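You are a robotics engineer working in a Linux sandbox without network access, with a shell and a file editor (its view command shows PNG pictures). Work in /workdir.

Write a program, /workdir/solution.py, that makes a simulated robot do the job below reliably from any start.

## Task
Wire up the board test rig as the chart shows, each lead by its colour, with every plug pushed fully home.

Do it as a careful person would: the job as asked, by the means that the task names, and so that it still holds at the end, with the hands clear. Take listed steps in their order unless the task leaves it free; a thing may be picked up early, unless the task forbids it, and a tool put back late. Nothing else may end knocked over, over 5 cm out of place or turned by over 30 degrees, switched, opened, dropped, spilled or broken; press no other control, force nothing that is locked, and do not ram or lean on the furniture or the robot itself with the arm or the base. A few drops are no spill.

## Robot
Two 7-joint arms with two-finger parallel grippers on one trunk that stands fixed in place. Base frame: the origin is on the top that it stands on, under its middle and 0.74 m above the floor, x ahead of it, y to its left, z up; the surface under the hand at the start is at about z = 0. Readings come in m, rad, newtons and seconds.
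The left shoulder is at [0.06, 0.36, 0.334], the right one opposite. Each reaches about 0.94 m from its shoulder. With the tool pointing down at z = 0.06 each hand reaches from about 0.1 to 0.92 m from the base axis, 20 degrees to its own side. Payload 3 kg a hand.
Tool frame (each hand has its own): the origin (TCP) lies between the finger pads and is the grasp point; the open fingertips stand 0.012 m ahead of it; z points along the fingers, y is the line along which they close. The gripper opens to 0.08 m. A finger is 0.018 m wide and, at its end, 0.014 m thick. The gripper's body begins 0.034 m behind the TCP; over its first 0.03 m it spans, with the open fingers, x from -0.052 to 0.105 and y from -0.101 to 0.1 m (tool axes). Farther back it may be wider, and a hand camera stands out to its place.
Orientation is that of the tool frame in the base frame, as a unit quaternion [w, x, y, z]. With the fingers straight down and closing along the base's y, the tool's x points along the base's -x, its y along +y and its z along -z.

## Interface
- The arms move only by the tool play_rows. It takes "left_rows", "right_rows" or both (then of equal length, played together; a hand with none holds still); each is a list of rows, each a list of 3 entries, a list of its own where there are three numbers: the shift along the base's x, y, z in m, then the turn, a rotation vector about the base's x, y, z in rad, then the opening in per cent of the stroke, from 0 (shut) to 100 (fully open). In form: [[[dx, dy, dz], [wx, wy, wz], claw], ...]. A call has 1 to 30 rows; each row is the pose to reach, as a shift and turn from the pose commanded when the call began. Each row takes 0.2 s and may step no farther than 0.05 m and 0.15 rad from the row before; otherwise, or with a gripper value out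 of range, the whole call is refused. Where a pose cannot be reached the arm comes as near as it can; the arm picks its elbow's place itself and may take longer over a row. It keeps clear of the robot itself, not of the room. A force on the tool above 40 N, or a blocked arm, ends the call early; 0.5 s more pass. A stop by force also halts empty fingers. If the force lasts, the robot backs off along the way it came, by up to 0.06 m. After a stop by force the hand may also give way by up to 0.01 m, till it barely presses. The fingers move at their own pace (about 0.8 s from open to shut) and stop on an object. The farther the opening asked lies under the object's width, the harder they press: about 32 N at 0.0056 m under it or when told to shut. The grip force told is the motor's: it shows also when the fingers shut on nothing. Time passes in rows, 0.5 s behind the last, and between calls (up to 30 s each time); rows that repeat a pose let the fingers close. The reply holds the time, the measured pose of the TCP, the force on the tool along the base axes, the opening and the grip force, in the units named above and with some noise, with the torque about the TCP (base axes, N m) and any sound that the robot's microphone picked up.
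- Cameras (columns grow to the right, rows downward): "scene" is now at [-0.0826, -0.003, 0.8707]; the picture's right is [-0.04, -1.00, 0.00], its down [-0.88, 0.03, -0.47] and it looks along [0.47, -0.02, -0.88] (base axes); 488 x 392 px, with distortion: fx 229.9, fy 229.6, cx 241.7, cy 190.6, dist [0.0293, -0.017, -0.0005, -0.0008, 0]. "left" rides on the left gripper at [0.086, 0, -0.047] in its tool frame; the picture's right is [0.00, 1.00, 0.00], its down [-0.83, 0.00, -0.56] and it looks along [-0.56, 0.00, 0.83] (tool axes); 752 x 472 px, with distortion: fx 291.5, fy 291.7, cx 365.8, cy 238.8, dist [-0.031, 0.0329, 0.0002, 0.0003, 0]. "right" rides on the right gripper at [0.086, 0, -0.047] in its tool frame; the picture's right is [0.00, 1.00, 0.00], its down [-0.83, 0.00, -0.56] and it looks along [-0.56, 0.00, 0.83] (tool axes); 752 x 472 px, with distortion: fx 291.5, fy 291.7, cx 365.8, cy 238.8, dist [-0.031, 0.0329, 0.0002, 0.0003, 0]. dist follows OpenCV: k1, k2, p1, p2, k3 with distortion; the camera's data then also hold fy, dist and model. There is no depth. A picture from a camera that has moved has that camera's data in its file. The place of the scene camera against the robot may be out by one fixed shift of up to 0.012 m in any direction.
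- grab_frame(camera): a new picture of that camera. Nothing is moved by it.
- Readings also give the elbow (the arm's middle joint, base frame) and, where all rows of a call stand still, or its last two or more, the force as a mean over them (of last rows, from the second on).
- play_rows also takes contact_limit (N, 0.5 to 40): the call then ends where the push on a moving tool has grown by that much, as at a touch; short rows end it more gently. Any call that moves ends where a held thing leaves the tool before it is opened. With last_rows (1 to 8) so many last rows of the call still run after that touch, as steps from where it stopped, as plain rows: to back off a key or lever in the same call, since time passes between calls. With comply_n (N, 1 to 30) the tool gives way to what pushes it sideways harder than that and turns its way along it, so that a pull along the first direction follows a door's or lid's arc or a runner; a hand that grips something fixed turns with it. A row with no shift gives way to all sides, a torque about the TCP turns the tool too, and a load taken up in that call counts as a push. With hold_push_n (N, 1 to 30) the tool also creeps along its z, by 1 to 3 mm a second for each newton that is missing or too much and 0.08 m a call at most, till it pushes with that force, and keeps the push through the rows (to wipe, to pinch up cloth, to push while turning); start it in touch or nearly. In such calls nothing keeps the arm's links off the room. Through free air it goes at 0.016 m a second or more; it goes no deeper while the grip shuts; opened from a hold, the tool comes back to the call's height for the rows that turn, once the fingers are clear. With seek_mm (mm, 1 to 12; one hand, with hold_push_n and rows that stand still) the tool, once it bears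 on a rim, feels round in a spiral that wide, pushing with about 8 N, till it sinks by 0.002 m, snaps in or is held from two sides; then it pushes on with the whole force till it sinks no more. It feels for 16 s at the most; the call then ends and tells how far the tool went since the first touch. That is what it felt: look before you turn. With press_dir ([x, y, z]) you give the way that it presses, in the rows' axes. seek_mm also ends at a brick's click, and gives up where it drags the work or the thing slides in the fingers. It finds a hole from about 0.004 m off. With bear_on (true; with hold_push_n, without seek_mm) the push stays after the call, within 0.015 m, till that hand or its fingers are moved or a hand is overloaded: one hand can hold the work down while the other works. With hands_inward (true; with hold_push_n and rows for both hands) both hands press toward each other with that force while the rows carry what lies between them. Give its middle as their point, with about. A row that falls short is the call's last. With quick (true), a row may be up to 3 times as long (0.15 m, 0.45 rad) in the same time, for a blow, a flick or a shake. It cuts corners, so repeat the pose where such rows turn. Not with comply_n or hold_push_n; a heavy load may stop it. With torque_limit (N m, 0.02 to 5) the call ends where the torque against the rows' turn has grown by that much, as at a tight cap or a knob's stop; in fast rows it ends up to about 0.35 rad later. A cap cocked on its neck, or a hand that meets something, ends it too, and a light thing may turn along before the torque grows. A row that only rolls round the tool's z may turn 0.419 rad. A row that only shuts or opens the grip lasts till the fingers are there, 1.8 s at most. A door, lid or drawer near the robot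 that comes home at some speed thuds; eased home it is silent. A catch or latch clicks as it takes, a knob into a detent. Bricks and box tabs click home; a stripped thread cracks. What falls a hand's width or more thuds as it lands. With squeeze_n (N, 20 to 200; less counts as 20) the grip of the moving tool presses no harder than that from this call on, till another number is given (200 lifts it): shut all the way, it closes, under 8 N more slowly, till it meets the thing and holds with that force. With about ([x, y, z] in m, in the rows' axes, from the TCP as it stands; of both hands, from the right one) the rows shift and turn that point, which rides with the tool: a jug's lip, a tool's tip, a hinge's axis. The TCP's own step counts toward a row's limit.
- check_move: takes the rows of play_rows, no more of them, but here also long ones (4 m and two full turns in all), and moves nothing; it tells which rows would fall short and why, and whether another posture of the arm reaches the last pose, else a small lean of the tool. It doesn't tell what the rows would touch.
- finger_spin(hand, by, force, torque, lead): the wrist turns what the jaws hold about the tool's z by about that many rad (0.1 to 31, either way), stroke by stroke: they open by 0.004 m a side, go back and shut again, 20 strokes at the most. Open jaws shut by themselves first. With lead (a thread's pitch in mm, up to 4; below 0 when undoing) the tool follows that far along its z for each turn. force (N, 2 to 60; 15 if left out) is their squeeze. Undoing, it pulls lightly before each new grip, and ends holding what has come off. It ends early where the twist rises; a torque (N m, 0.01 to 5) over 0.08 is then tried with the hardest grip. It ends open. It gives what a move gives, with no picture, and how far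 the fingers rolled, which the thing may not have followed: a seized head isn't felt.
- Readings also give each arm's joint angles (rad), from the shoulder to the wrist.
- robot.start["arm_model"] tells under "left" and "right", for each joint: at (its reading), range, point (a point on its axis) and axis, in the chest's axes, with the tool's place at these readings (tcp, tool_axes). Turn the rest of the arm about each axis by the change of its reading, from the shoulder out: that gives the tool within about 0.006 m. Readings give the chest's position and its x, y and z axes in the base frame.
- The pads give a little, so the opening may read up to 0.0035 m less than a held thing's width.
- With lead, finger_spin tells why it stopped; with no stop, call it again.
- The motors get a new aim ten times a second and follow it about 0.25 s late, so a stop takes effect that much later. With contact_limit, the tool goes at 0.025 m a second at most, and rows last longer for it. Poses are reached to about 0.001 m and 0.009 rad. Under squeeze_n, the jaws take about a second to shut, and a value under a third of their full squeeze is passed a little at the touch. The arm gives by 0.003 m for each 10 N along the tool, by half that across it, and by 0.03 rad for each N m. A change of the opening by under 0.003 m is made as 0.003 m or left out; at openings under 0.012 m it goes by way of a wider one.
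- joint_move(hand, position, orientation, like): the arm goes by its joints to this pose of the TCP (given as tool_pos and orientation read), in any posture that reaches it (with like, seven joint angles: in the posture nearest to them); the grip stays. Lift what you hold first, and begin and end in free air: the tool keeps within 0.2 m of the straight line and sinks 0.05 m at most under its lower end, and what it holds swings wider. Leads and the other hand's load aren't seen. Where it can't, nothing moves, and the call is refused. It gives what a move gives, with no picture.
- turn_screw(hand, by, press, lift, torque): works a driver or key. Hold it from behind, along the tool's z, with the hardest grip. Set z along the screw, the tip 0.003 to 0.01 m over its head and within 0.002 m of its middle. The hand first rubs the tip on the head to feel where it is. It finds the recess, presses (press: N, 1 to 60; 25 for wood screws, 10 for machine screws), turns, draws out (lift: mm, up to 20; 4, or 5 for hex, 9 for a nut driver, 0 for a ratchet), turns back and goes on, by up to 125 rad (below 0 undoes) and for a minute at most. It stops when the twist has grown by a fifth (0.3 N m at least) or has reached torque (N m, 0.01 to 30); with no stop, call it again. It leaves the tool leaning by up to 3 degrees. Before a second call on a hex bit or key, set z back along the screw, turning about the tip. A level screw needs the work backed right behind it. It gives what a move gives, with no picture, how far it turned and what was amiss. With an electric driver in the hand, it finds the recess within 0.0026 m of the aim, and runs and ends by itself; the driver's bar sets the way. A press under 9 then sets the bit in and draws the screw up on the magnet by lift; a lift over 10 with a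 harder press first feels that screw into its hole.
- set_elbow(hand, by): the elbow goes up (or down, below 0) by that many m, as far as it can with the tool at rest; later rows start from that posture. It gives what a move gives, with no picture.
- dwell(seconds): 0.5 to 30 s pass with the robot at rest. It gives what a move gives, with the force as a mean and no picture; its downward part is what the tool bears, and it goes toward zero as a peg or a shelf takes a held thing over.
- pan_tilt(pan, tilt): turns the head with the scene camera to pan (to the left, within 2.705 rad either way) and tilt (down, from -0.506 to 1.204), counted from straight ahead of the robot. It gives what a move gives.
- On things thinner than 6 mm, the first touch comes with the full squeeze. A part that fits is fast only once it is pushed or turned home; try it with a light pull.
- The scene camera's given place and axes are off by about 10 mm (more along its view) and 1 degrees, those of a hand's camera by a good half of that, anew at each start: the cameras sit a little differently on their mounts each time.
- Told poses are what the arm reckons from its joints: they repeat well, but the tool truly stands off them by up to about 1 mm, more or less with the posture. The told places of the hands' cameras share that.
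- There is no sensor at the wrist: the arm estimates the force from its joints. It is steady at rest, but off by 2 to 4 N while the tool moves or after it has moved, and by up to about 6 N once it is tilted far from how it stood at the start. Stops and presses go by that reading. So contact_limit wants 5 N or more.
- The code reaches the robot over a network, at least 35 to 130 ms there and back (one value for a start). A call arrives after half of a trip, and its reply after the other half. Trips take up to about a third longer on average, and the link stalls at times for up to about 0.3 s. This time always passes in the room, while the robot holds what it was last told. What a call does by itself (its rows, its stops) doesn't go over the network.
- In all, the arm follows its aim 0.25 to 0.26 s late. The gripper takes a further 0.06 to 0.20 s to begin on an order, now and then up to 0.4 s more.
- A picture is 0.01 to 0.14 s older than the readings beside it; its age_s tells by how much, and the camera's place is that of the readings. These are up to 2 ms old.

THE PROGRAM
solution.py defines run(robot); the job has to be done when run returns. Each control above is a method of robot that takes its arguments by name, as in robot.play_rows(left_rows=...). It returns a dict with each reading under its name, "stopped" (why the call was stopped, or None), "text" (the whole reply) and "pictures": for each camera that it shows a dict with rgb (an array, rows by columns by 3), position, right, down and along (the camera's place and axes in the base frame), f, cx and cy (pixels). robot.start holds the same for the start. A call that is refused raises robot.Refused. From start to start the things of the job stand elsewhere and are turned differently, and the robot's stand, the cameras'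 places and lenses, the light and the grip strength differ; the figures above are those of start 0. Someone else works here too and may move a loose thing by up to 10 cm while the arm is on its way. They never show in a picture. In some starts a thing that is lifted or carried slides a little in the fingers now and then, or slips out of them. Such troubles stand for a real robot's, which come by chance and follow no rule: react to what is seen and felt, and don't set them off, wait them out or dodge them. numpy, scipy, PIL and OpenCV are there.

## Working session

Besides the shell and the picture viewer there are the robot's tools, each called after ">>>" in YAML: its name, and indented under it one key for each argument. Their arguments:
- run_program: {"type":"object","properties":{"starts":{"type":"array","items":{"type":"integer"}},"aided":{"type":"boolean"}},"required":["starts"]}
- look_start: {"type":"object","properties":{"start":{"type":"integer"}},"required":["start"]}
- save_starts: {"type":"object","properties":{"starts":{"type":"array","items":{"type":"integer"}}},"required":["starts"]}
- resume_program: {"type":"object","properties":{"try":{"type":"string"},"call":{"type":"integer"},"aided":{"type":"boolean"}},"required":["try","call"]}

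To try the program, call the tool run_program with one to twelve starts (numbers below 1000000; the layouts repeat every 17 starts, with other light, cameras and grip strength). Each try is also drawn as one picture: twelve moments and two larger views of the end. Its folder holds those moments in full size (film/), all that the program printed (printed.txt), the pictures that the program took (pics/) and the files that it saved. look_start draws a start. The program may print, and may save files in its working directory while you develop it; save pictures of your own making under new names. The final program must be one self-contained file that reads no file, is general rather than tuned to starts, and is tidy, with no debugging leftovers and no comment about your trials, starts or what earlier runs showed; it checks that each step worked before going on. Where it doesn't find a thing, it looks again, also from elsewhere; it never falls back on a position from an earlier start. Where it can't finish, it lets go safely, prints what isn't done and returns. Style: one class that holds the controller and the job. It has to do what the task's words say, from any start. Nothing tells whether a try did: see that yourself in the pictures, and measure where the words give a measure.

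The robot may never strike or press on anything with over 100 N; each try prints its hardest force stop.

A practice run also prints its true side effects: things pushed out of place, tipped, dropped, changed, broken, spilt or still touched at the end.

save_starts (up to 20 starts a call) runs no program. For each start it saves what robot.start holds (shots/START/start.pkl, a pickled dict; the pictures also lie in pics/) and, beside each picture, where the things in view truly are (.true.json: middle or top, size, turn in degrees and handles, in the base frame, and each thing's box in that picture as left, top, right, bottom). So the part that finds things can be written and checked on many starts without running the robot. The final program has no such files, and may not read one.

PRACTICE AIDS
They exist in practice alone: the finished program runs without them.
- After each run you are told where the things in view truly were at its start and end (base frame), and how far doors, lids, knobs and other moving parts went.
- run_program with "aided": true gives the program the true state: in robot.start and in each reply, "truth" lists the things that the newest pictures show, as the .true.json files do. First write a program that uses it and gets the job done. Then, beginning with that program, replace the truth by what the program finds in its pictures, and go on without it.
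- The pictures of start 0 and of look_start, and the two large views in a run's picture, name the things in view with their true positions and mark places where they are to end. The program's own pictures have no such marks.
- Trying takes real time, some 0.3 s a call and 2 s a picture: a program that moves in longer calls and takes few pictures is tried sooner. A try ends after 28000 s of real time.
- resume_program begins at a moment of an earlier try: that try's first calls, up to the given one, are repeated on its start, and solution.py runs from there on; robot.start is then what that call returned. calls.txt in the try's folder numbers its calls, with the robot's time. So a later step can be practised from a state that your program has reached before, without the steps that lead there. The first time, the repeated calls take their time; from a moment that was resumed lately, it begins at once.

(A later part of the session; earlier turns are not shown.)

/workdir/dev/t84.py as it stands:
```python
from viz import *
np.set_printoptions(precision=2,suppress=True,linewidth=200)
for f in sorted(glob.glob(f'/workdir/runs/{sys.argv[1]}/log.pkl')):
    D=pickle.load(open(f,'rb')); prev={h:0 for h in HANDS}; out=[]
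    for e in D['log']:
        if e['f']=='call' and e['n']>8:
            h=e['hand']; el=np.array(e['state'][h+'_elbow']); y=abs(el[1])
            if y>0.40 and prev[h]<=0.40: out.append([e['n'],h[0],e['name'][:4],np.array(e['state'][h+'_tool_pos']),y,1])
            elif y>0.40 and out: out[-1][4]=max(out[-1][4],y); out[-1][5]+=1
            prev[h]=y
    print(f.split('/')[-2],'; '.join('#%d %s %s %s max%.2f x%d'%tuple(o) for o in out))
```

```bash
cd /workdir; Q=1 python3 dev/ev.py $(cd runs; ls -d 030* | grep -v 75) | grep -v "FETCH.*@-[12]4 " | cut -c1-140; cd dev; python3 t84.py '030*'
```

```text
== 030_start68
== 030_start69
#76 FETCH l black 350,261 y-36 c1.8 >367 @-43 s0.1  
#237 l white 381,-111 y-49 c1.5 >USB s0.6 l8  
   #272 !! enter ('the pin does not enter the socket')
   #280 > reseat (white, jig USB)
== 030_start70
#89 l red 408,100 y17 c1.9 >+ s0.0  
   #105 #105 REFUSED joint_move it found no way there; not
   #109 !! enter ('the arm fell short of its goal')
   #118 > reseat (red, supply +)
#316 FETCH r green 423,10 y42 c1.6 >52 @-74 s-0.3  
== 030_start72
#246 FETCH r blue 395,-215 y33 c1.9 >-245 @-54 s0.0  
== 030_start73
#136 FETCH r green 423,100 y39 c1.9 >107 @-84 s-0.1 l93  
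#158 FETCH r green 364,125 y59 c1.9 >125 @-34 s0.0  
#499 r blue 395,-250 y-22 c1.6 >RAIL s0.0 h113 
   #531 !! push_home ('the plug does not snap home')
   #542 > reseat (blue, jig RAIL)
== 030_start74
#292 r white 400,-147 y-66 c1.8 >USB s0.6  
   #328 !! enter ('the pin does not enter the socket')
   #336 > reseat (white, flash unit USB)
#344 r white 395,-160 y-55 c1.8 >USB s0.6  
   #378 !! enter ('the pin does not enter the socket')
   #386 > reseat (white, flash unit USB)
#394 r white 390,-170 y-54 c1.9 >USB s0.6  
   #429 !! enter ('the pin does not enter the socket')
   #437 > reseat (white, flash unit USB)
== 030_start76
#466 FETCH r blue 424,-397 y-47 c1.9 >-404 @-84 s0.6 h124 
== 030_start80
#79 FETCH l black 384,350 y-35 c1.8 >457 @-43 s0.5 l1  
#294 l yellow 408,48 y-11 c2.0 >BAT+ s0.0  
   #332 !! push_home ('the plug does not snap home')
   #335 !! lay_down ('the lead is caught or has left the fingers')
   PRINT The plug is put down on the spot: the lead is caught or has left
   #338 > reseat (yellow, jig BAT+)
== 030_start82
#395 FETCH l green 319,-115 y-98 c1.7 >-108 @-72 s1.3 l22 h109 
#520 FETCH r black 357,97 y40 c1.6 >104 @-54 s-0.2  
== 030_start83
   #170 #170 REFUSED joint_move it found no way there; not
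   #172 #172 REFUSED joint_move it found no way there; not
   #174 #174 REFUSED joint_move it found no way there; not
   #177 #177 REFUSED joint_move it found no way there; not
   #178 !! lay_out ("the way is out of the arm's reach")
#459 l yellow 342,-14 y-121 c1.8 >COM s0.2  
   #493 !! push_home ('the plug does not snap home')
   #501 > reseat (yellow, current meter COM)
#514 l yellow 369,-7 y-48 c1.7 >COM s0.2  
   #538 STOP stopped in row 7 (left hand): the force on the tool passed its limit at 40 N (the readings are 
== 030_start84
   #180 #180 REFUSED joint_move it found no way there; not
   #182 #182 REFUSED joint_move it found no way there; not
   #184 #184 REFUSED joint_move it found no way there; not
   #186 #186 REFUSED joint_move it found no way there; not
   #188 #188 REFUSED joint_move it found no way there; not
   #191 #191 REFUSED joint_move it found no way there; not
   #194 #194 REFUSED joint_move it found no way there; not
   #197 #197 REFUSED joint_move it found no way there; not
   #200 #200 REFUSED joint_move it found no way there; not
   #203 #203 REFUSED joint_move it found no way there; not
   #206 #206 REFUSED joint_move it found no way there; not
   #209 #209 REFUSED joint_move it found no way there; not
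   #212 #212 REFUSED joint_move it found no way there; not
   #215 #215 REFUSED joint_move it found no way there; not
   #218 #218 REFUSED joint_move it found no way there; not
   #220 #220 REFUSED joint_move it found no way there; not
   #222 #222 REFUSED joint_move it found no way there; not
   #285 #285 REFUSED joint_move it found no way there; not
030_start68 
030_start69 #73 l play [0.38 0.42 0.25] max0.46 x1
030_start70 #337 r play [0.3  0.05 0.42] max0.41 x1
030_start72 #526 l join [0.32 0.48 0.13] max0.42 x1
030_start73 
030_start74 #72 l play [0.38 0.42 0.25] max0.46 x1
030_start75 
030_start76 
030_start80 
030_start82 
030_start83 
030_start84 #187 l play [ 0.3  -0.04  0.5 ] max0.42 x1; #190 l play [0.31 0.03 0.5 ] max0.41 x1; #284 r play [ 0.38 -0.41  0.25] max0.45 x1
```

```bash
cd /workdir; ls; wc -l src/*; cat src/h_job.py
```

```text
dev
pics
runs
shots
solution.py
src
start0
   76 src/a_head.py
   59 src/b_geom.py
  183 src/c_kin.py
   59 src/d_cam.py
  143 src/e_sock.py
  267 src/f_plug.py
  311 src/g_plan.py
  688 src/h_job.py
 1786 total

# ---------------------------------------------------------------- the controller and the job

class RigWirer:
    """One hand works at a time while the other waits aside. A step that fails raises RuntimeError."""

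    def __init__(self, robot):
        self.robot = robot
        self.state = robot.start
        self.hand = None
        self.arms, self.nominal, self.opening, self.mount_error, self.rigs = {}, {}, {}, {}, {}
        for hand in HANDS:
            self.arms[hand] = arm_model(robot.start["arm_model"][hand], np.array(robot.start["chest position"]))
            self.nominal[hand] = compose(invert(self.pose(hand)), told_pose(robot.start["pictures"][hand]))
            self.opening[hand] = robot.start[hand + "_finger_gap"]
            self.mount_error[hand] = np.zeros(6)
        self.wiring = {}
        self.plugged = {}
        self.loose = {colour: [] for colour in PLUGS}
        self.linked = set()
        self.moves = dict.fromkeys(PLUGS, 0)
        self.missed = []
        self.held = None
        self.squeeze = FULL_GRIP
        self.heard = {"snap": 0, "pop": 0}

    # ------------------------------------------------------------ readings and motion

    @property
    def arm(self):
        return self.arms[self.hand]

    @property
    def rig(self):
        return self.rigs[self.hand]

    @property
    def gap(self):
        return self.state[self.hand + "_finger_gap"]

    @property
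    def force(self):
        return np.array(self.state.get(self.hand + "_mean force", self.state[self.hand + "_force"]))

    @property
    def angles(self):
        return np.array(self.state[self.hand + "_joint angles"])

    def pose(self, hand=None):
        hand = hand or self.hand
        rotation = Rotation.from_quat(np.roll(self.state[hand + "_orientation"], -1))
        return np.array(self.state[hand + "_tool_pos"]), rotation.as_matrix()

    def call(self, control, **arguments):
        """Calls one of the robot's controls, and listens for plugs that snap in or pop out."""
        reply = control(**arguments)
        for sound in self.heard:
            self.heard[sound] += str(reply.get("heard")).count(sound)
        return reply

    def picture(self, camera):
        return self.call(self.robot.grab_frame, camera=camera)["pictures"][camera]

    def look(self):
        return make_view(self.picture(self.hand), self.nominal[self.hand], self.mount_error[self.hand])

    def play(self, shift=(0, 0, 0), swing=(0, 0, 0), step=0.02, hold=0, **limits):
        """Shifts and turns the tool evenly. With limits, tells whether one of them stopped the motion."""
        count = int(np.clip(np.ceil(max(np.linalg.norm(shift) / step, np.linalg.norm(swing) / 0.1)), 1, 30 - hold))
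        claw = float(np.clip(100 * self.opening[self.hand] / STROKE, 0, 100))
        rows = [[[float(v) * k / count for v in shift], [float(v) * k / count for v in swing], claw]
                for k in [*range(1, count + 1), *[count] * hold]]
        self.state = self.call(self.robot.play_rows, **{self.hand + "_rows": rows}, squeeze_n=self.squeeze, **limits)
        if self.state["stopped"] and not limits:
            raise RuntimeError(self.state["stopped"])
        return bool(self.state["stopped"])

    def move(self, goal, **options):
        """A short straight move. With limits, tells whether one of them stopped it."""
        position, rotation = self.pose()
        stopped = self.play(goal[0] - position, turn_between(rotation, goal[1]), **options)
        if not stopped and np.linalg.norm(self.pose()[0] - goal[0]) > 0.008:
            raise RuntimeError("the arm fell short of its goal")
        return stopped

    def set_fingers(self, opening, squeeze=FULL_GRIP):
        self.opening[self.hand], self.squeeze = opening, squeeze
        self.play(hold=2)

    def travel(self, *goals, tolerance=0.015, onward=()):
        """A long move near the straight lines through some poses, in postures that keep the elbow in and up."""
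        for cramped in [False] if self.held else [abs(self.angles[4]) > 2.7, True]:
            if cramped:
                any(self.joint_move(*way) for way in ways_out(self.arm, self.angles, self.pose()[0])[:30:5])
            path = plan_path(self.arm, self.angles, [self.pose(), *goals], onward, tolerance, bool(self.held))
            if path and all((self.carry if self.held else self.joint_move)(*stop) for stop in path):
                return
        raise RuntimeError("the way is out of the arm's reach")

    def drive(self, control, **arguments):
        self.state = self.call(control, hand=self.hand, **arguments)
        if self.state["stopped"]:
            raise RuntimeError(self.state["stopped"])

    def joint_move(self, goal, like):
        """Takes the arm to a pose in a given posture, and tells whether the robot found a way."""
        with contextlib.suppress(self.robot.Refused):
            self.drive(self.robot.joint_move, position=goal[0].tolist(), like=like.tolist(),
                       orientation=np.roll(Rotation.from_matrix(goal[1]).as_quat(), 1).tolist())
            return True
        return False

    def carry(self, goal, like):
        """A slow move that ends as soon as the held lead pulls. An arm that strays from its posture is set right."""
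        position, rotation = self.pose()
        if self.play(goal[0] - position, turn_between(rotation, goal[1]), step=0.01, contact_limit=10):
            raise RuntimeError("the lead is caught or has left the fingers")
        arrived = np.linalg.norm(self.pose()[0] - goal[0]) < 0.008
        extra = strain(self.arm, self.angles[None])[0] - strain(self.arm, like[None])[0]
        delicate = goal[0][2] > 0.15 or max(like[4], self.angles[4]) > 1.5
        if not arrived or extra > 6 or delicate and np.abs(self.angles - like).max() > 0.3:
            if self.joint_move(goal, like):
                return True
            self.ease()
        return arrived

    def ease(self):
        """Brings a strained arm into an easier posture, above all to keep its elbow off the wall."""
        if strain(self.arm, self.angles[None])[0] > 8:
            self.joint_move(self.pose(), easier_posture(self.arm, self.pose(), self.angles))

    def rise(self, height=CLEAR_HEIGHT):
        """Takes the hand straight up, and frees the open fingers of a cable that holds them back."""
        for opening, reach, limit in ((0.07, 1, 10), (0.006, 1, 10), (0.07, 1, 10), (0.07, 2, 10), (0.006, 2, 10),
                                      (0.07, 2, 22), (0.006, 1, 22)):
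            up = height - self.pose()[0][2]
            if up < 0.01 or not self.play([0, 0, up], step=0.006, contact_limit=limit) or self.held:
                return
            self.shed_cable(opening, reach)
        raise RuntimeError("a cable holds the hand back")

    def shed_cable(self, opening, reach):
        """A cable sticks to a finger or hangs round both: they open wide and give way to its pull, or they shut."""
        position, rotation = self.pose()
        side = rotation[:, 1] * np.sign(self.force @ rotation[:, 1])
        self.play([0, 0, np.clip(0.075 - position[2], -0.02 * reach, 0)])
        if opening > 0.01:
            self.opening[self.hand] = opening
            self.play(0.04 * reach * side * [1, 1, 0], step=0.008, hold=3, contact_limit=10)
        else:
            self.set_fingers(0.0, LIGHT_GRIP)
            self.set_fingers(self.gap + opening)

    def park(self):
        self.rise()
        self.travel((PARK * [1, -inward(self.arm), 1], fingers_down(0, 0.7)), tolerance=0.05)

    def use(self, hand):
        if hand != self.hand:
            self.park()
            self.hand = hand
            self.travel((np.array([0.42, -0.2 * inward(self.arms[hand]), 0.35]), fingers_down()), tolerance=0.05)

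    # ------------------------------------------------------------ finding the rig

    def find_rig(self):
        """Parks the hands, spots the rig with the head and measures it with each hand's camera."""
        for self.hand in HANDS:
            self.opening[self.hand], (x, _, z) = 0.0, self.pose()[0]
            self.play([min(0.46 - x, 0), 0, max(0.52 - z, 0)], hold=2)
            self.park()
        pan, tilt = self.state["head pan, tilt"]
        for turn_by, lift_by in ((0, 0), (0, 0.15), (0.3, 0.1), (-0.3, 0.1)):
            if turn_by or lift_by:
                self.state = self.call(self.robot.pan_tilt, pan=pan + turn_by, tilt=tilt - lift_by)
            guess = spot_rig(make_view(self.picture("scene")))
            if guess:
                break
        else:
            raise RuntimeError("the rig was not found")
        for hand in HANDS:
            self.use(hand)
            guess = self.measure_rig(guess)
            for aside in (0.0, -0.2 * inward(self.arms[hand])):
                self.look_down(place(guess, [-0.19, aside, 0]), 0.24)
                self.linked |= {pair for pair in crossings(self.loose) if self.far_apart(pair)}

    def measure_rig(self, guess):
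        """Pictures of the sockets from several sides give the rig's pose and how the camera sits."""
        side = 1 if self.hand == "left" else -1
        for extra in (0.0, 0.03, -0.03):
            pictures, rig = [], None
            for back, aside, height, yaw, tilt in ((0.10, 0.10, 0.15, 0.0, 0.5), (0.09, 0.02, 0.10, 0.3, 0.4),
                                                   (0.09, 0.14, 0.10, -0.3, 0.4), (0.07, 0.06, 0.07, 0.0, 0.2)):
                self.travel((place(rig or guess, [-back, side * aside + extra, height]),
                             fingers_down(side * yaw, tilt)), tolerance=0.025)
                pictures.append(self.picture(self.hand))
                rig = rig or match_sockets(make_view(pictures[-1]), guess)
                if rig is None:
                    break
            self.rise()
            result = rig and adjust(pictures, self.nominal[self.hand], rig)
            if result:
                self.rigs[self.hand], self.mount_error[self.hand] = result
                return self.rig
        raise RuntimeError("the sockets were not found")

    # ------------------------------------------------------------ finding the plugs

    def free_sockets(self, colour):
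        return [name for name in self.wiring[colour] if name not in self.plugged]

    def far_apart(self, colours):
        """Whether leads go to such different parts of the rig that they must not be hooked into each other."""
        return np.ptp([np.mean([SOCKETS[name] for name in self.wiring[colour]]) for colour in colours]) > 0.15

    def look_down(self, point, height=0.15, nearest=-0.09):
        """Maps the bench from above a point and notes the loose plugs that show."""
        if point[1] * inward(self.arm) > 0.2 and len(self.rigs) == 2:
            self.use("left" if point[1] > 0 else "right")
        x, y, _ = within(self.rig, point)
        self.rise()
        self.travel((place(self.rig, [min(x, nearest) + 0.065, y, height]), self.rig[1] @ fingers_down(0, -0.35)))
        bench = bench_map(self.look(), self.rig, self.plugged)
        counts = {colour: len(self.free_sockets(colour)) for colour in self.wiring}
        bench.leads = map_leads(bench, self.rig, self.plugged)
        bench.plugs = {colour: find_plugs(bench, self.rig, colour)[:count] if count else []
                       for colour, count in counts.items()}
        for colour, found in bench.plugs.items():
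            for plug in found:
                survey_plug(plug, bench)
            unseen = [old for old in self.loose[colour] if (height > 0.2 or not on_map(bench, old.middle))
                      and all(np.linalg.norm(old.middle - plug.middle) > 0.03 for plug in found)]
            self.loose[colour] = (found + unseen)[:counts[colour]]
        return bench

    def survey(self):
        for y in sorted((-0.19, 0.19), key=lambda y: abs(y - self.pose()[0][1])):
            self.look_down(np.array([self.rig[0][0] - 0.19, y, 0]), 0.24)

    def locate(self, colour, rank=lambda plug: 0):
        """A bench map from above a lead's loose plugs, or above the first in rank if they lie apart.

        The bench is searched if they are not where they were last seen.
        """
        search = [(-0.17, y, 0.24) for y in (0.25, -0.25)] + [(-0.1, y, 0.15) for y in np.arange(-0.3, 0.41, 0.14)]
        search += [(-0.26, y, 0.24) for y in (0.35, 0.12, -0.12, -0.35)]
        asides = itertools.cycle((0.0, 0.0, 0.045, -0.045, 0.09, -0.09))
        for looks in range(24):
            if self.loose[colour]:
                self.loose[colour].sort(key=rank)
                points = [plug.middle for plug in self.loose[colour]]
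                point = np.mean(points, 0) if np.ptp(points, axis=0).max() < 0.09 else points[0]
                del self.loose[colour][0]
                bench = self.look_down(point + [0, next(asides), 0])
                if any(np.linalg.norm(plug.middle - point) < 0.06 or looks > 2 for plug in bench.plugs[colour]):
                    return bench
            elif search:
                x, y, height = search.pop(0)
                self.look_down(place(self.rig, [x, y, 0]), height)
        raise LookupError("no loose plug was found")

    # ------------------------------------------------------------ handling a plug

    def check_hold(self, shape):
        if not 2 * shape.half_width - 0.0028 < self.gap < shape.widest:
            raise RuntimeError("the plug is not between the fingers")

    def take(self, step):
        """Shuts the fingers on a plug, or lightly on its cable. A plug for a socket is taken higher and flattened."""
        plug, grasp = step.plug, step.grasp
        self.missed.append(grasp.tool[0])
        height = max(grasp.height, plug.shape.half_height - 0.0018) if step.name else grasp.height
        tool = shifted(self.approach(plug, grasp, step.bench), [0, 0, height - grasp.height])
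        self.move(tool, step=0.002, hold=2, contact_limit=7)
        short = self.pose()[0] - tool[0]
        if np.linalg.norm(short) > 0.0055 or height + short[2] > plug.shape.half_height + 0.0005:
            raise RuntimeError("something lies under the hand")
        self.set_fingers(0.0, FULL_GRIP if grasp.on_body and not step.name else LIGHT_GRIP)
        if step.name and self.gap > THICKEST_CABLE:
            self.flatten(height + short[2] + 0.002)
        if grasp.on_body:
            self.check_hold(plug.shape)
        elif not EMPTY_GAP < self.gap < (plug.shape.widest if grasp.behind < 0.025 else THICKEST_CABLE):
            raise RuntimeError("the cable is not between the fingers")
        self.missed.pop()

    def approach(self, plug, grasp, bench):
        """Brings the open fingers right over a grasp; gives its pose after a second look from close by.

        Among hanging cables the fingers come down shut and push them aside, so that none gets between them.
< truncated lines 309-419 >
...ut(step)
        if not step.name:
            return self.lay_down(step)
        self.check_hold(plug.shape)
        socket, step.at_socket = self.aim(plug, step.name, hold), True
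        rest = self.enter(plug.shape, socket, hold)
        self.level(plug.shape, socket, hold, rest)
        self.push_home(plug.shape, socket, hold, rest)
        self.leave_socket(plug, step.name)

    def leave_socket(self, plug, name):
        self.plugged[name], self.held = plug.colour, None
        self.loose[plug.colour] = self.other_plugs(plug)
        self.set_fingers(2 * plug.shape.half_width + 0.009)
        self.play(self.rig[1] @ [-0.012, 0, 0.03], step=0.012)
        self.rise(FREE_HEIGHT)

    def aim(self, plug, name, hold):
        """Carries the plug to its socket and looks past it; gives the socket's pose as the camera sees it."""
        socket = socket_point(self.rig, name), self.rig[1]
        side = np.sign(within(socket, self.pose()[0])[1]) or 1.0

        def tool_at(back, aside, up):
            return compose(socket, compose((np.array([-plug.shape.pin - back, aside, up]), np.eye(3)), invert(hold)))

        self.travel((tool_at(0.03, 0.018 * side, 0.045)[0], self.rig[1] @ fingers_down(0, 0.25)),
                    onward=[tool_at(0.012, 0, 0.028), tool_at(-plug.shape.pin, 0, 0)])
        for aside in (0.018, -0.018, 0.0):
            self.move(tool_at(0.012, aside * side, 0.028), hold=1)
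            self.check_hold(plug.shape)
            offset = socket_offset(self.look(), self.rig, name, self.plugged)
            if offset is not None:
                return shifted(socket, offset)
        return socket

    def tip(self, shape, socket, hold):
        """Where the tip of the held plug's pin is in a socket's frame."""
        return within(socket, place(compose(self.pose(), hold), [shape.pin, 0, 0]))

    def enter(self, shape, socket, hold):
        """Feeds the pin into the socket gently; feels for the hole, also higher and lower, if it meets the rim."""
        axis, self.heard["snap"] = socket[1][:, 0], 0
        start = compose(shifted(socket, -(shape.pin + 0.005) * axis), invert(hold))
        self.move(shifted(start, [0, 0, 0.024] - 0.004 * axis))
        for up in (0.0, 0.004, -0.004):
            if self.move(shifted(start, [0, 0, up] - 0.002 * axis), step=0.005, contact_limit=12):
                raise RuntimeError("the plug bumps into something before the socket")
            self.move(shifted(start, [0, 0, up]), hold=2)
            self.check_hold(shape)
            rest, enough = self.force, shape.entered + 0.001 * bool(up)
            self.play((enough + 0.008) * axis, step=0.0012, hold=2, contact_limit=12)
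            if self.tip(shape, socket, hold)[0] > enough:
                return rest
            self.play(-0.003 * axis, hold=1)
            self.play(hold=3, hold_push_n=12, seek_mm=4, press_dir=axis.tolist())
            if "sank" in str(self.state["stopped"]):
                enough = 0.002 + 0.0015 * bool(up)
            if self.heard["snap"] or self.tip(shape, socket, hold)[0] > enough:
                return rest
            self.play(-0.011 * axis, step=0.004, hold=1)
        raise RuntimeError("the pin does not enter the socket")

    def level(self, shape, socket, hold, rest):
        """A pin that found its hole only with the hand held higher points downward: the hand leans to level it."""
        higher = self.tip(shape, socket, hold)[2]
        if higher < 0.0017 or self.heard["snap"]:
            return
        self.play((self.force - rest) * GIVE / 2, step=0.004, hold=1, contact_limit=40)
        position, rotation = self.pose()
        for angle in np.arange(min(higher / (shape.pin + 0.003), 0.22), 0.05, -0.04):
            lean = turn(-angle * socket[1][:, 1])
            goal = socket[0] + lean @ (position - socket[0]), lean @ rotation
            if place(goal, HAND_POINTS)[:, 2].min() > 0.008:
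                self.move(goal, step=0.002, hold=1, contact_limit=15)
                return

    def push_home(self, shape, socket, hold, rest):
        """Pushes till the plug snaps home, giving way to side forces. One that jams is worked up and down."""
        axis, level = socket[1][:, 0], self.pose()[0][2]
        for lift in (0, 12, -12, 20, -20):
            for _ in range(7):
                load, depth = self.force - rest, self.tip(shape, socket, hold)[0]
                push = -load @ axis
                if self.heard["snap"]:
                    return
                self.check_hold(shape)
                if push > 32 or depth > shape.pin + 0.004 or (level - self.pose()[0][2]) * np.sign(lift) > 0.006:
                    break
                ahead = np.clip(shape.pin - depth + 0.001, 0.0015, (36 - push) * GIVE)
                self.play(ahead * axis + (load + push * axis - [0, 0, lift]) * GIVE, step=0.0012, hold=2,
                          contact_limit=40)
            self.play((self.force - rest) * GIVE, step=0.004, hold=2, contact_limit=40)
            if depth > shape.pin + 0.004:
                break
        if not self.heard["snap"]:
            raise RuntimeError("the plug does not snap home")

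    # ------------------------------------------------------------ choosing the next step

    def spots(self, plug, bench, wanted):
        """The places where a plug may be laid near the rig's y = wanted."""
        ends = [SOCKETS[name] for name in self.wiring[plug.colour] if name in self.plugged]
        ends += [rig_y(self.rig, other) for other in self.other_plugs(plug)]
        return clear_spots(self.rig, bench, plug.colour, wanted, ends[0] if ends else wanted + 0.1)

    def plan_step(self, hand, plug, bench, spots, name=None, extra=0.0):
        """A hand's step that takes a plug for a socket, or else to lay it on one of some spots, with its cost."""
        scene = self.arms[hand], self.rigs[hand], self.plugged, self.missed, plug
        cost, grasp = plugging_grasp(*scene, name) if name else fetching_grasp(*scene)
        if grasp and not name:
            cost += laying_pose(self.arms[hand], spots, grasp)[0]
        return SimpleNamespace(cost=cost + extra - 2 * plug.clarity + (hand != self.hand), hand=hand, plug=plug,
                               grasp=grasp, name=name, bench=bench, spots=spots, lifting=None, at_socket=False)

    def perform(self, steps):
        """Carries out the cheapest of some steps and tells whether it worked."""
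        step = min(steps, key=lambda step: step.cost)
        if step.cost == np.inf:
            raise LookupError("a plug lies where no hand can take it")
        self.use(step.hand)
        worked = self.attempt(self.carry_out, step)
        if step.at_socket and step.name not in self.plugged:
            self.reseat(step.plug.colour, step.name)
        return worked

    def plug_one(self, colour):
        """Puts in one plug of a lead. If no grasp is fit for that, a plug is only laid in a better way."""
        bench = self.locate(colour)
        plugs = bench.plugs[colour]
        spots = {id(plug): self.spots(plug, bench, rig_y(self.rig, plug)) for plug in plugs}
        steps = [self.plan_step(hand, plug, bench, spots[id(plug)], name, extra)
                 for hand in HANDS for extra, plug, name in pair_up(self.rig, plugs, self.free_sockets(colour))]
        if all(step.cost == np.inf for step in steps):
            steps = [self.plan_step(hand, plug, bench, spots[id(plug)]) for hand in HANDS for plug in plugs]
        self.perform(steps)

    def shift_lead(self, colour, slot):
        """Moves a lead to a slot nearby, plug by plug, the leading one first."""
        way = np.sign(slot - np.mean([rig_y(self.rig, plug) for plug in self.loose[colour]]))
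        overview = self.look_down(place(self.rig, [-0.16, slot - 0.05 * way, 0]), 0.24)
        for side in (way, -way):
            def rank(plug):
                return -side * plug.middle[1]

            bench = self.locate(colour, rank)
            plug = min(bench.plugs[colour], key=rank)
            spots = self.spots(plug, overview, slot + side * LEAD_WIDTH / 2)
            in_place = np.linalg.norm((plug.middle - spots[0][1])[:2]) < 0.02
            if not (in_place or self.perform([self.plan_step(hand, plug, bench, spots) for hand in HANDS])):
                return

    def lift_lead(self, colour, slot):
        """Lifts a lead out from among the others and lays it in a slot, the held plug on the hand's inward side."""
        overview = self.look_down(place(self.rig, [-0.16, slot, 0]), 0.24)
        bench, steps = self.locate(colour), []
        for hand, plug in itertools.product(HANDS, bench.plugs[colour]):
            arm, rig = self.arms[hand], self.rigs[hand]
            aside = inward(arm) * LEAD_WIDTH / 2
            spots = clear_spots(rig, overview, colour, slot - aside, slot + 4 * aside, (0.0, 2 * aside))
            step = self.plan_step(hand, plug, bench, spots)
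            step.spots = self.spots(plug, bench, rig_y(rig, plug))
            if step.grasp:
                lifting, step.lifting = lifting_path(arm, plug, step.grasp)
                landing, step.far_spot, step.landing = landing_path(arm, rig, spots, step.grasp)
                far_y = within(rig, step.far_spot)[1]
                step.near_spots = clear_spots(rig, overview, colour, far_y + 2 * aside, far_y)
                step.cost += lifting + landing if step.grasp.behind < 0.065 else np.inf
            steps.append(step)
        self.perform(steps)

    # ------------------------------------------------------------ checking the sockets

    def plug_in(self, colour, name):
        """Looks at a socket from above; gives the plug of this colour that sticks in it, or None."""
        for aside in (0.0, 0.03, -0.03):
            bench = self.look_down(place(self.rig, [0, SOCKETS[name] + aside, 0]), 0.15, nearest=-0.03)
            plug = plug_at_socket(bench, (socket_point(self.rig, name), self.rig[1]), colour)
            if plug and (plug.out < OUT_LIMIT or aside):
                return plug
        return None

    def reseat(self, colour, name):
        """Pushes a plug home that sticks in its socket only in part, if there is one."""
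        plug = self.plug_in(colour, name)
        if plug is None:
            return
        socket = socket_point(self.rig, name), self.rig[1]
        grasp = socket_grasp(self.rig, plug, socket)
        self.travel((np.r_[grasp.tool[0][:2], CLEAR_HEIGHT], grasp.tool[1]), onward=[grasp.tool])
        self.opening[self.hand] = grasp.opening
        self.move(shifted(grasp.tool, [0, 0, 0.03]), hold=2)
        if self.move(grasp.tool, step=0.003, contact_limit=7):
            raise RuntimeError("something lies under the hand")
        self.set_fingers(0.0)
        self.check_hold(plug.shape)
        self.held = SimpleNamespace(plug=plug, grasp=grasp, spots=self.spots(plug, plug.bench, SOCKETS[name]))
        self.heard["snap"] = 0
        self.push_home(plug.shape, socket, compose(invert(self.pose()), plug.pose), self.force)
        self.leave_socket(plug, name)

    def inspect(self):
        """Looks at every plug that was put in, and sees to those that are missing or stand out.

        For each pop that was heard, the plug that stands out farthest counts among these.
        """
        out = {}
        for name in sorted(self.plugged, key=lambda name: inward(self.arm) * SOCKETS[name]):
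            plug = self.plug_in(self.plugged[name], name)
            out[name] = plug.out if plug else np.inf
        faulty = [name for rank, name in enumerate(sorted(out, key=out.get, reverse=True))
                  if out[name] > OUT_LIMIT or rank < self.heard["pop"]]
        for name in faulty:
            self.attempt(self.reseat, self.plugged.pop(name), name)
        self.heard["pop"] = 0
        if faulty:
            raise RuntimeError(f"the plug was not home in {', '.join(faulty)}")

    # ------------------------------------------------------------ the job

    def attempt(self, action, *arguments):
        """Does something and tells whether it worked; if not, says why and frees the hand."""
        try:
            action(*arguments)
            return True
        except (RuntimeError, self.robot.Refused) as trouble:
            print(f"Trouble: {trouble}")
        for _ in range(2):
            with contextlib.suppress(RuntimeError, self.robot.Refused):
                self.let_go()
                break
        return False

    def connect(self, colour):
        attempts, self.missed = 0, []
        while self.free_sockets(colour):
            if attempts == 8:
                raise LookupError("its plug cannot be brought home")
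            count = len(self.plugged)
            self.attempt(self.plug_one, colour)
            attempts = 0 if len(self.plugged) > count else attempts + 1

    def choose_action(self, colours):
        """A lead to go on with, and what to do with it. One that is half in or out of sight comes first."""
        for colour in colours:
            if len(self.free_sockets(colour)) == 1:
                return colour, self.connect
        if len(colours) > 1:
            self.attempt(self.survey)
        for colour in colours:
            if not self.loose[colour]:
                return colour, self.locate
        colour, slot, lifted = next_action(self.rig, self.wiring, {colour: self.loose[colour] for colour in colours},
                                           self.linked, [colour for colour in colours if self.moves[colour] < 3])
        if slot is None:
            return colour, self.connect
        self.moves[colour], self.missed = self.moves[colour] + 1, []
        return colour, functools.partial(self.lift_lead if lifted else self.shift_lead, slot=slot)

    def wire_up(self):
        """Sorts and connects the leads, till all have had their turn or a plug is heard to pop out."""
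        waiting = set()
        for _ in range(30):
            colours = [colour for colour in self.wiring if self.free_sockets(colour) and colour not in waiting]
            if not colours or self.heard["pop"]:
                return
            colour, action = self.choose_action(colours)
            try:
                self.attempt(action, colour)
            except LookupError as trouble:
                print(f"The {colour} lead has to wait: {trouble}")
                waiting.add(colour)

    def run(self):
        self.wiring = CHART
        if any(self.attempt(self.find_rig) for _ in range(3)):
            for _ in range(5):
                self.wire_up()
                if self.attempt(self.inspect) and not any(map(self.free_sockets, self.wiring)):
                    break
        self.attempt(self.park)
        for colour in self.wiring:
            for name in self.free_sockets(colour):
                print(f"Not done: the {colour} lead is not in the socket {name}.")


def run(robot):
    RigWirer(robot).run()
```

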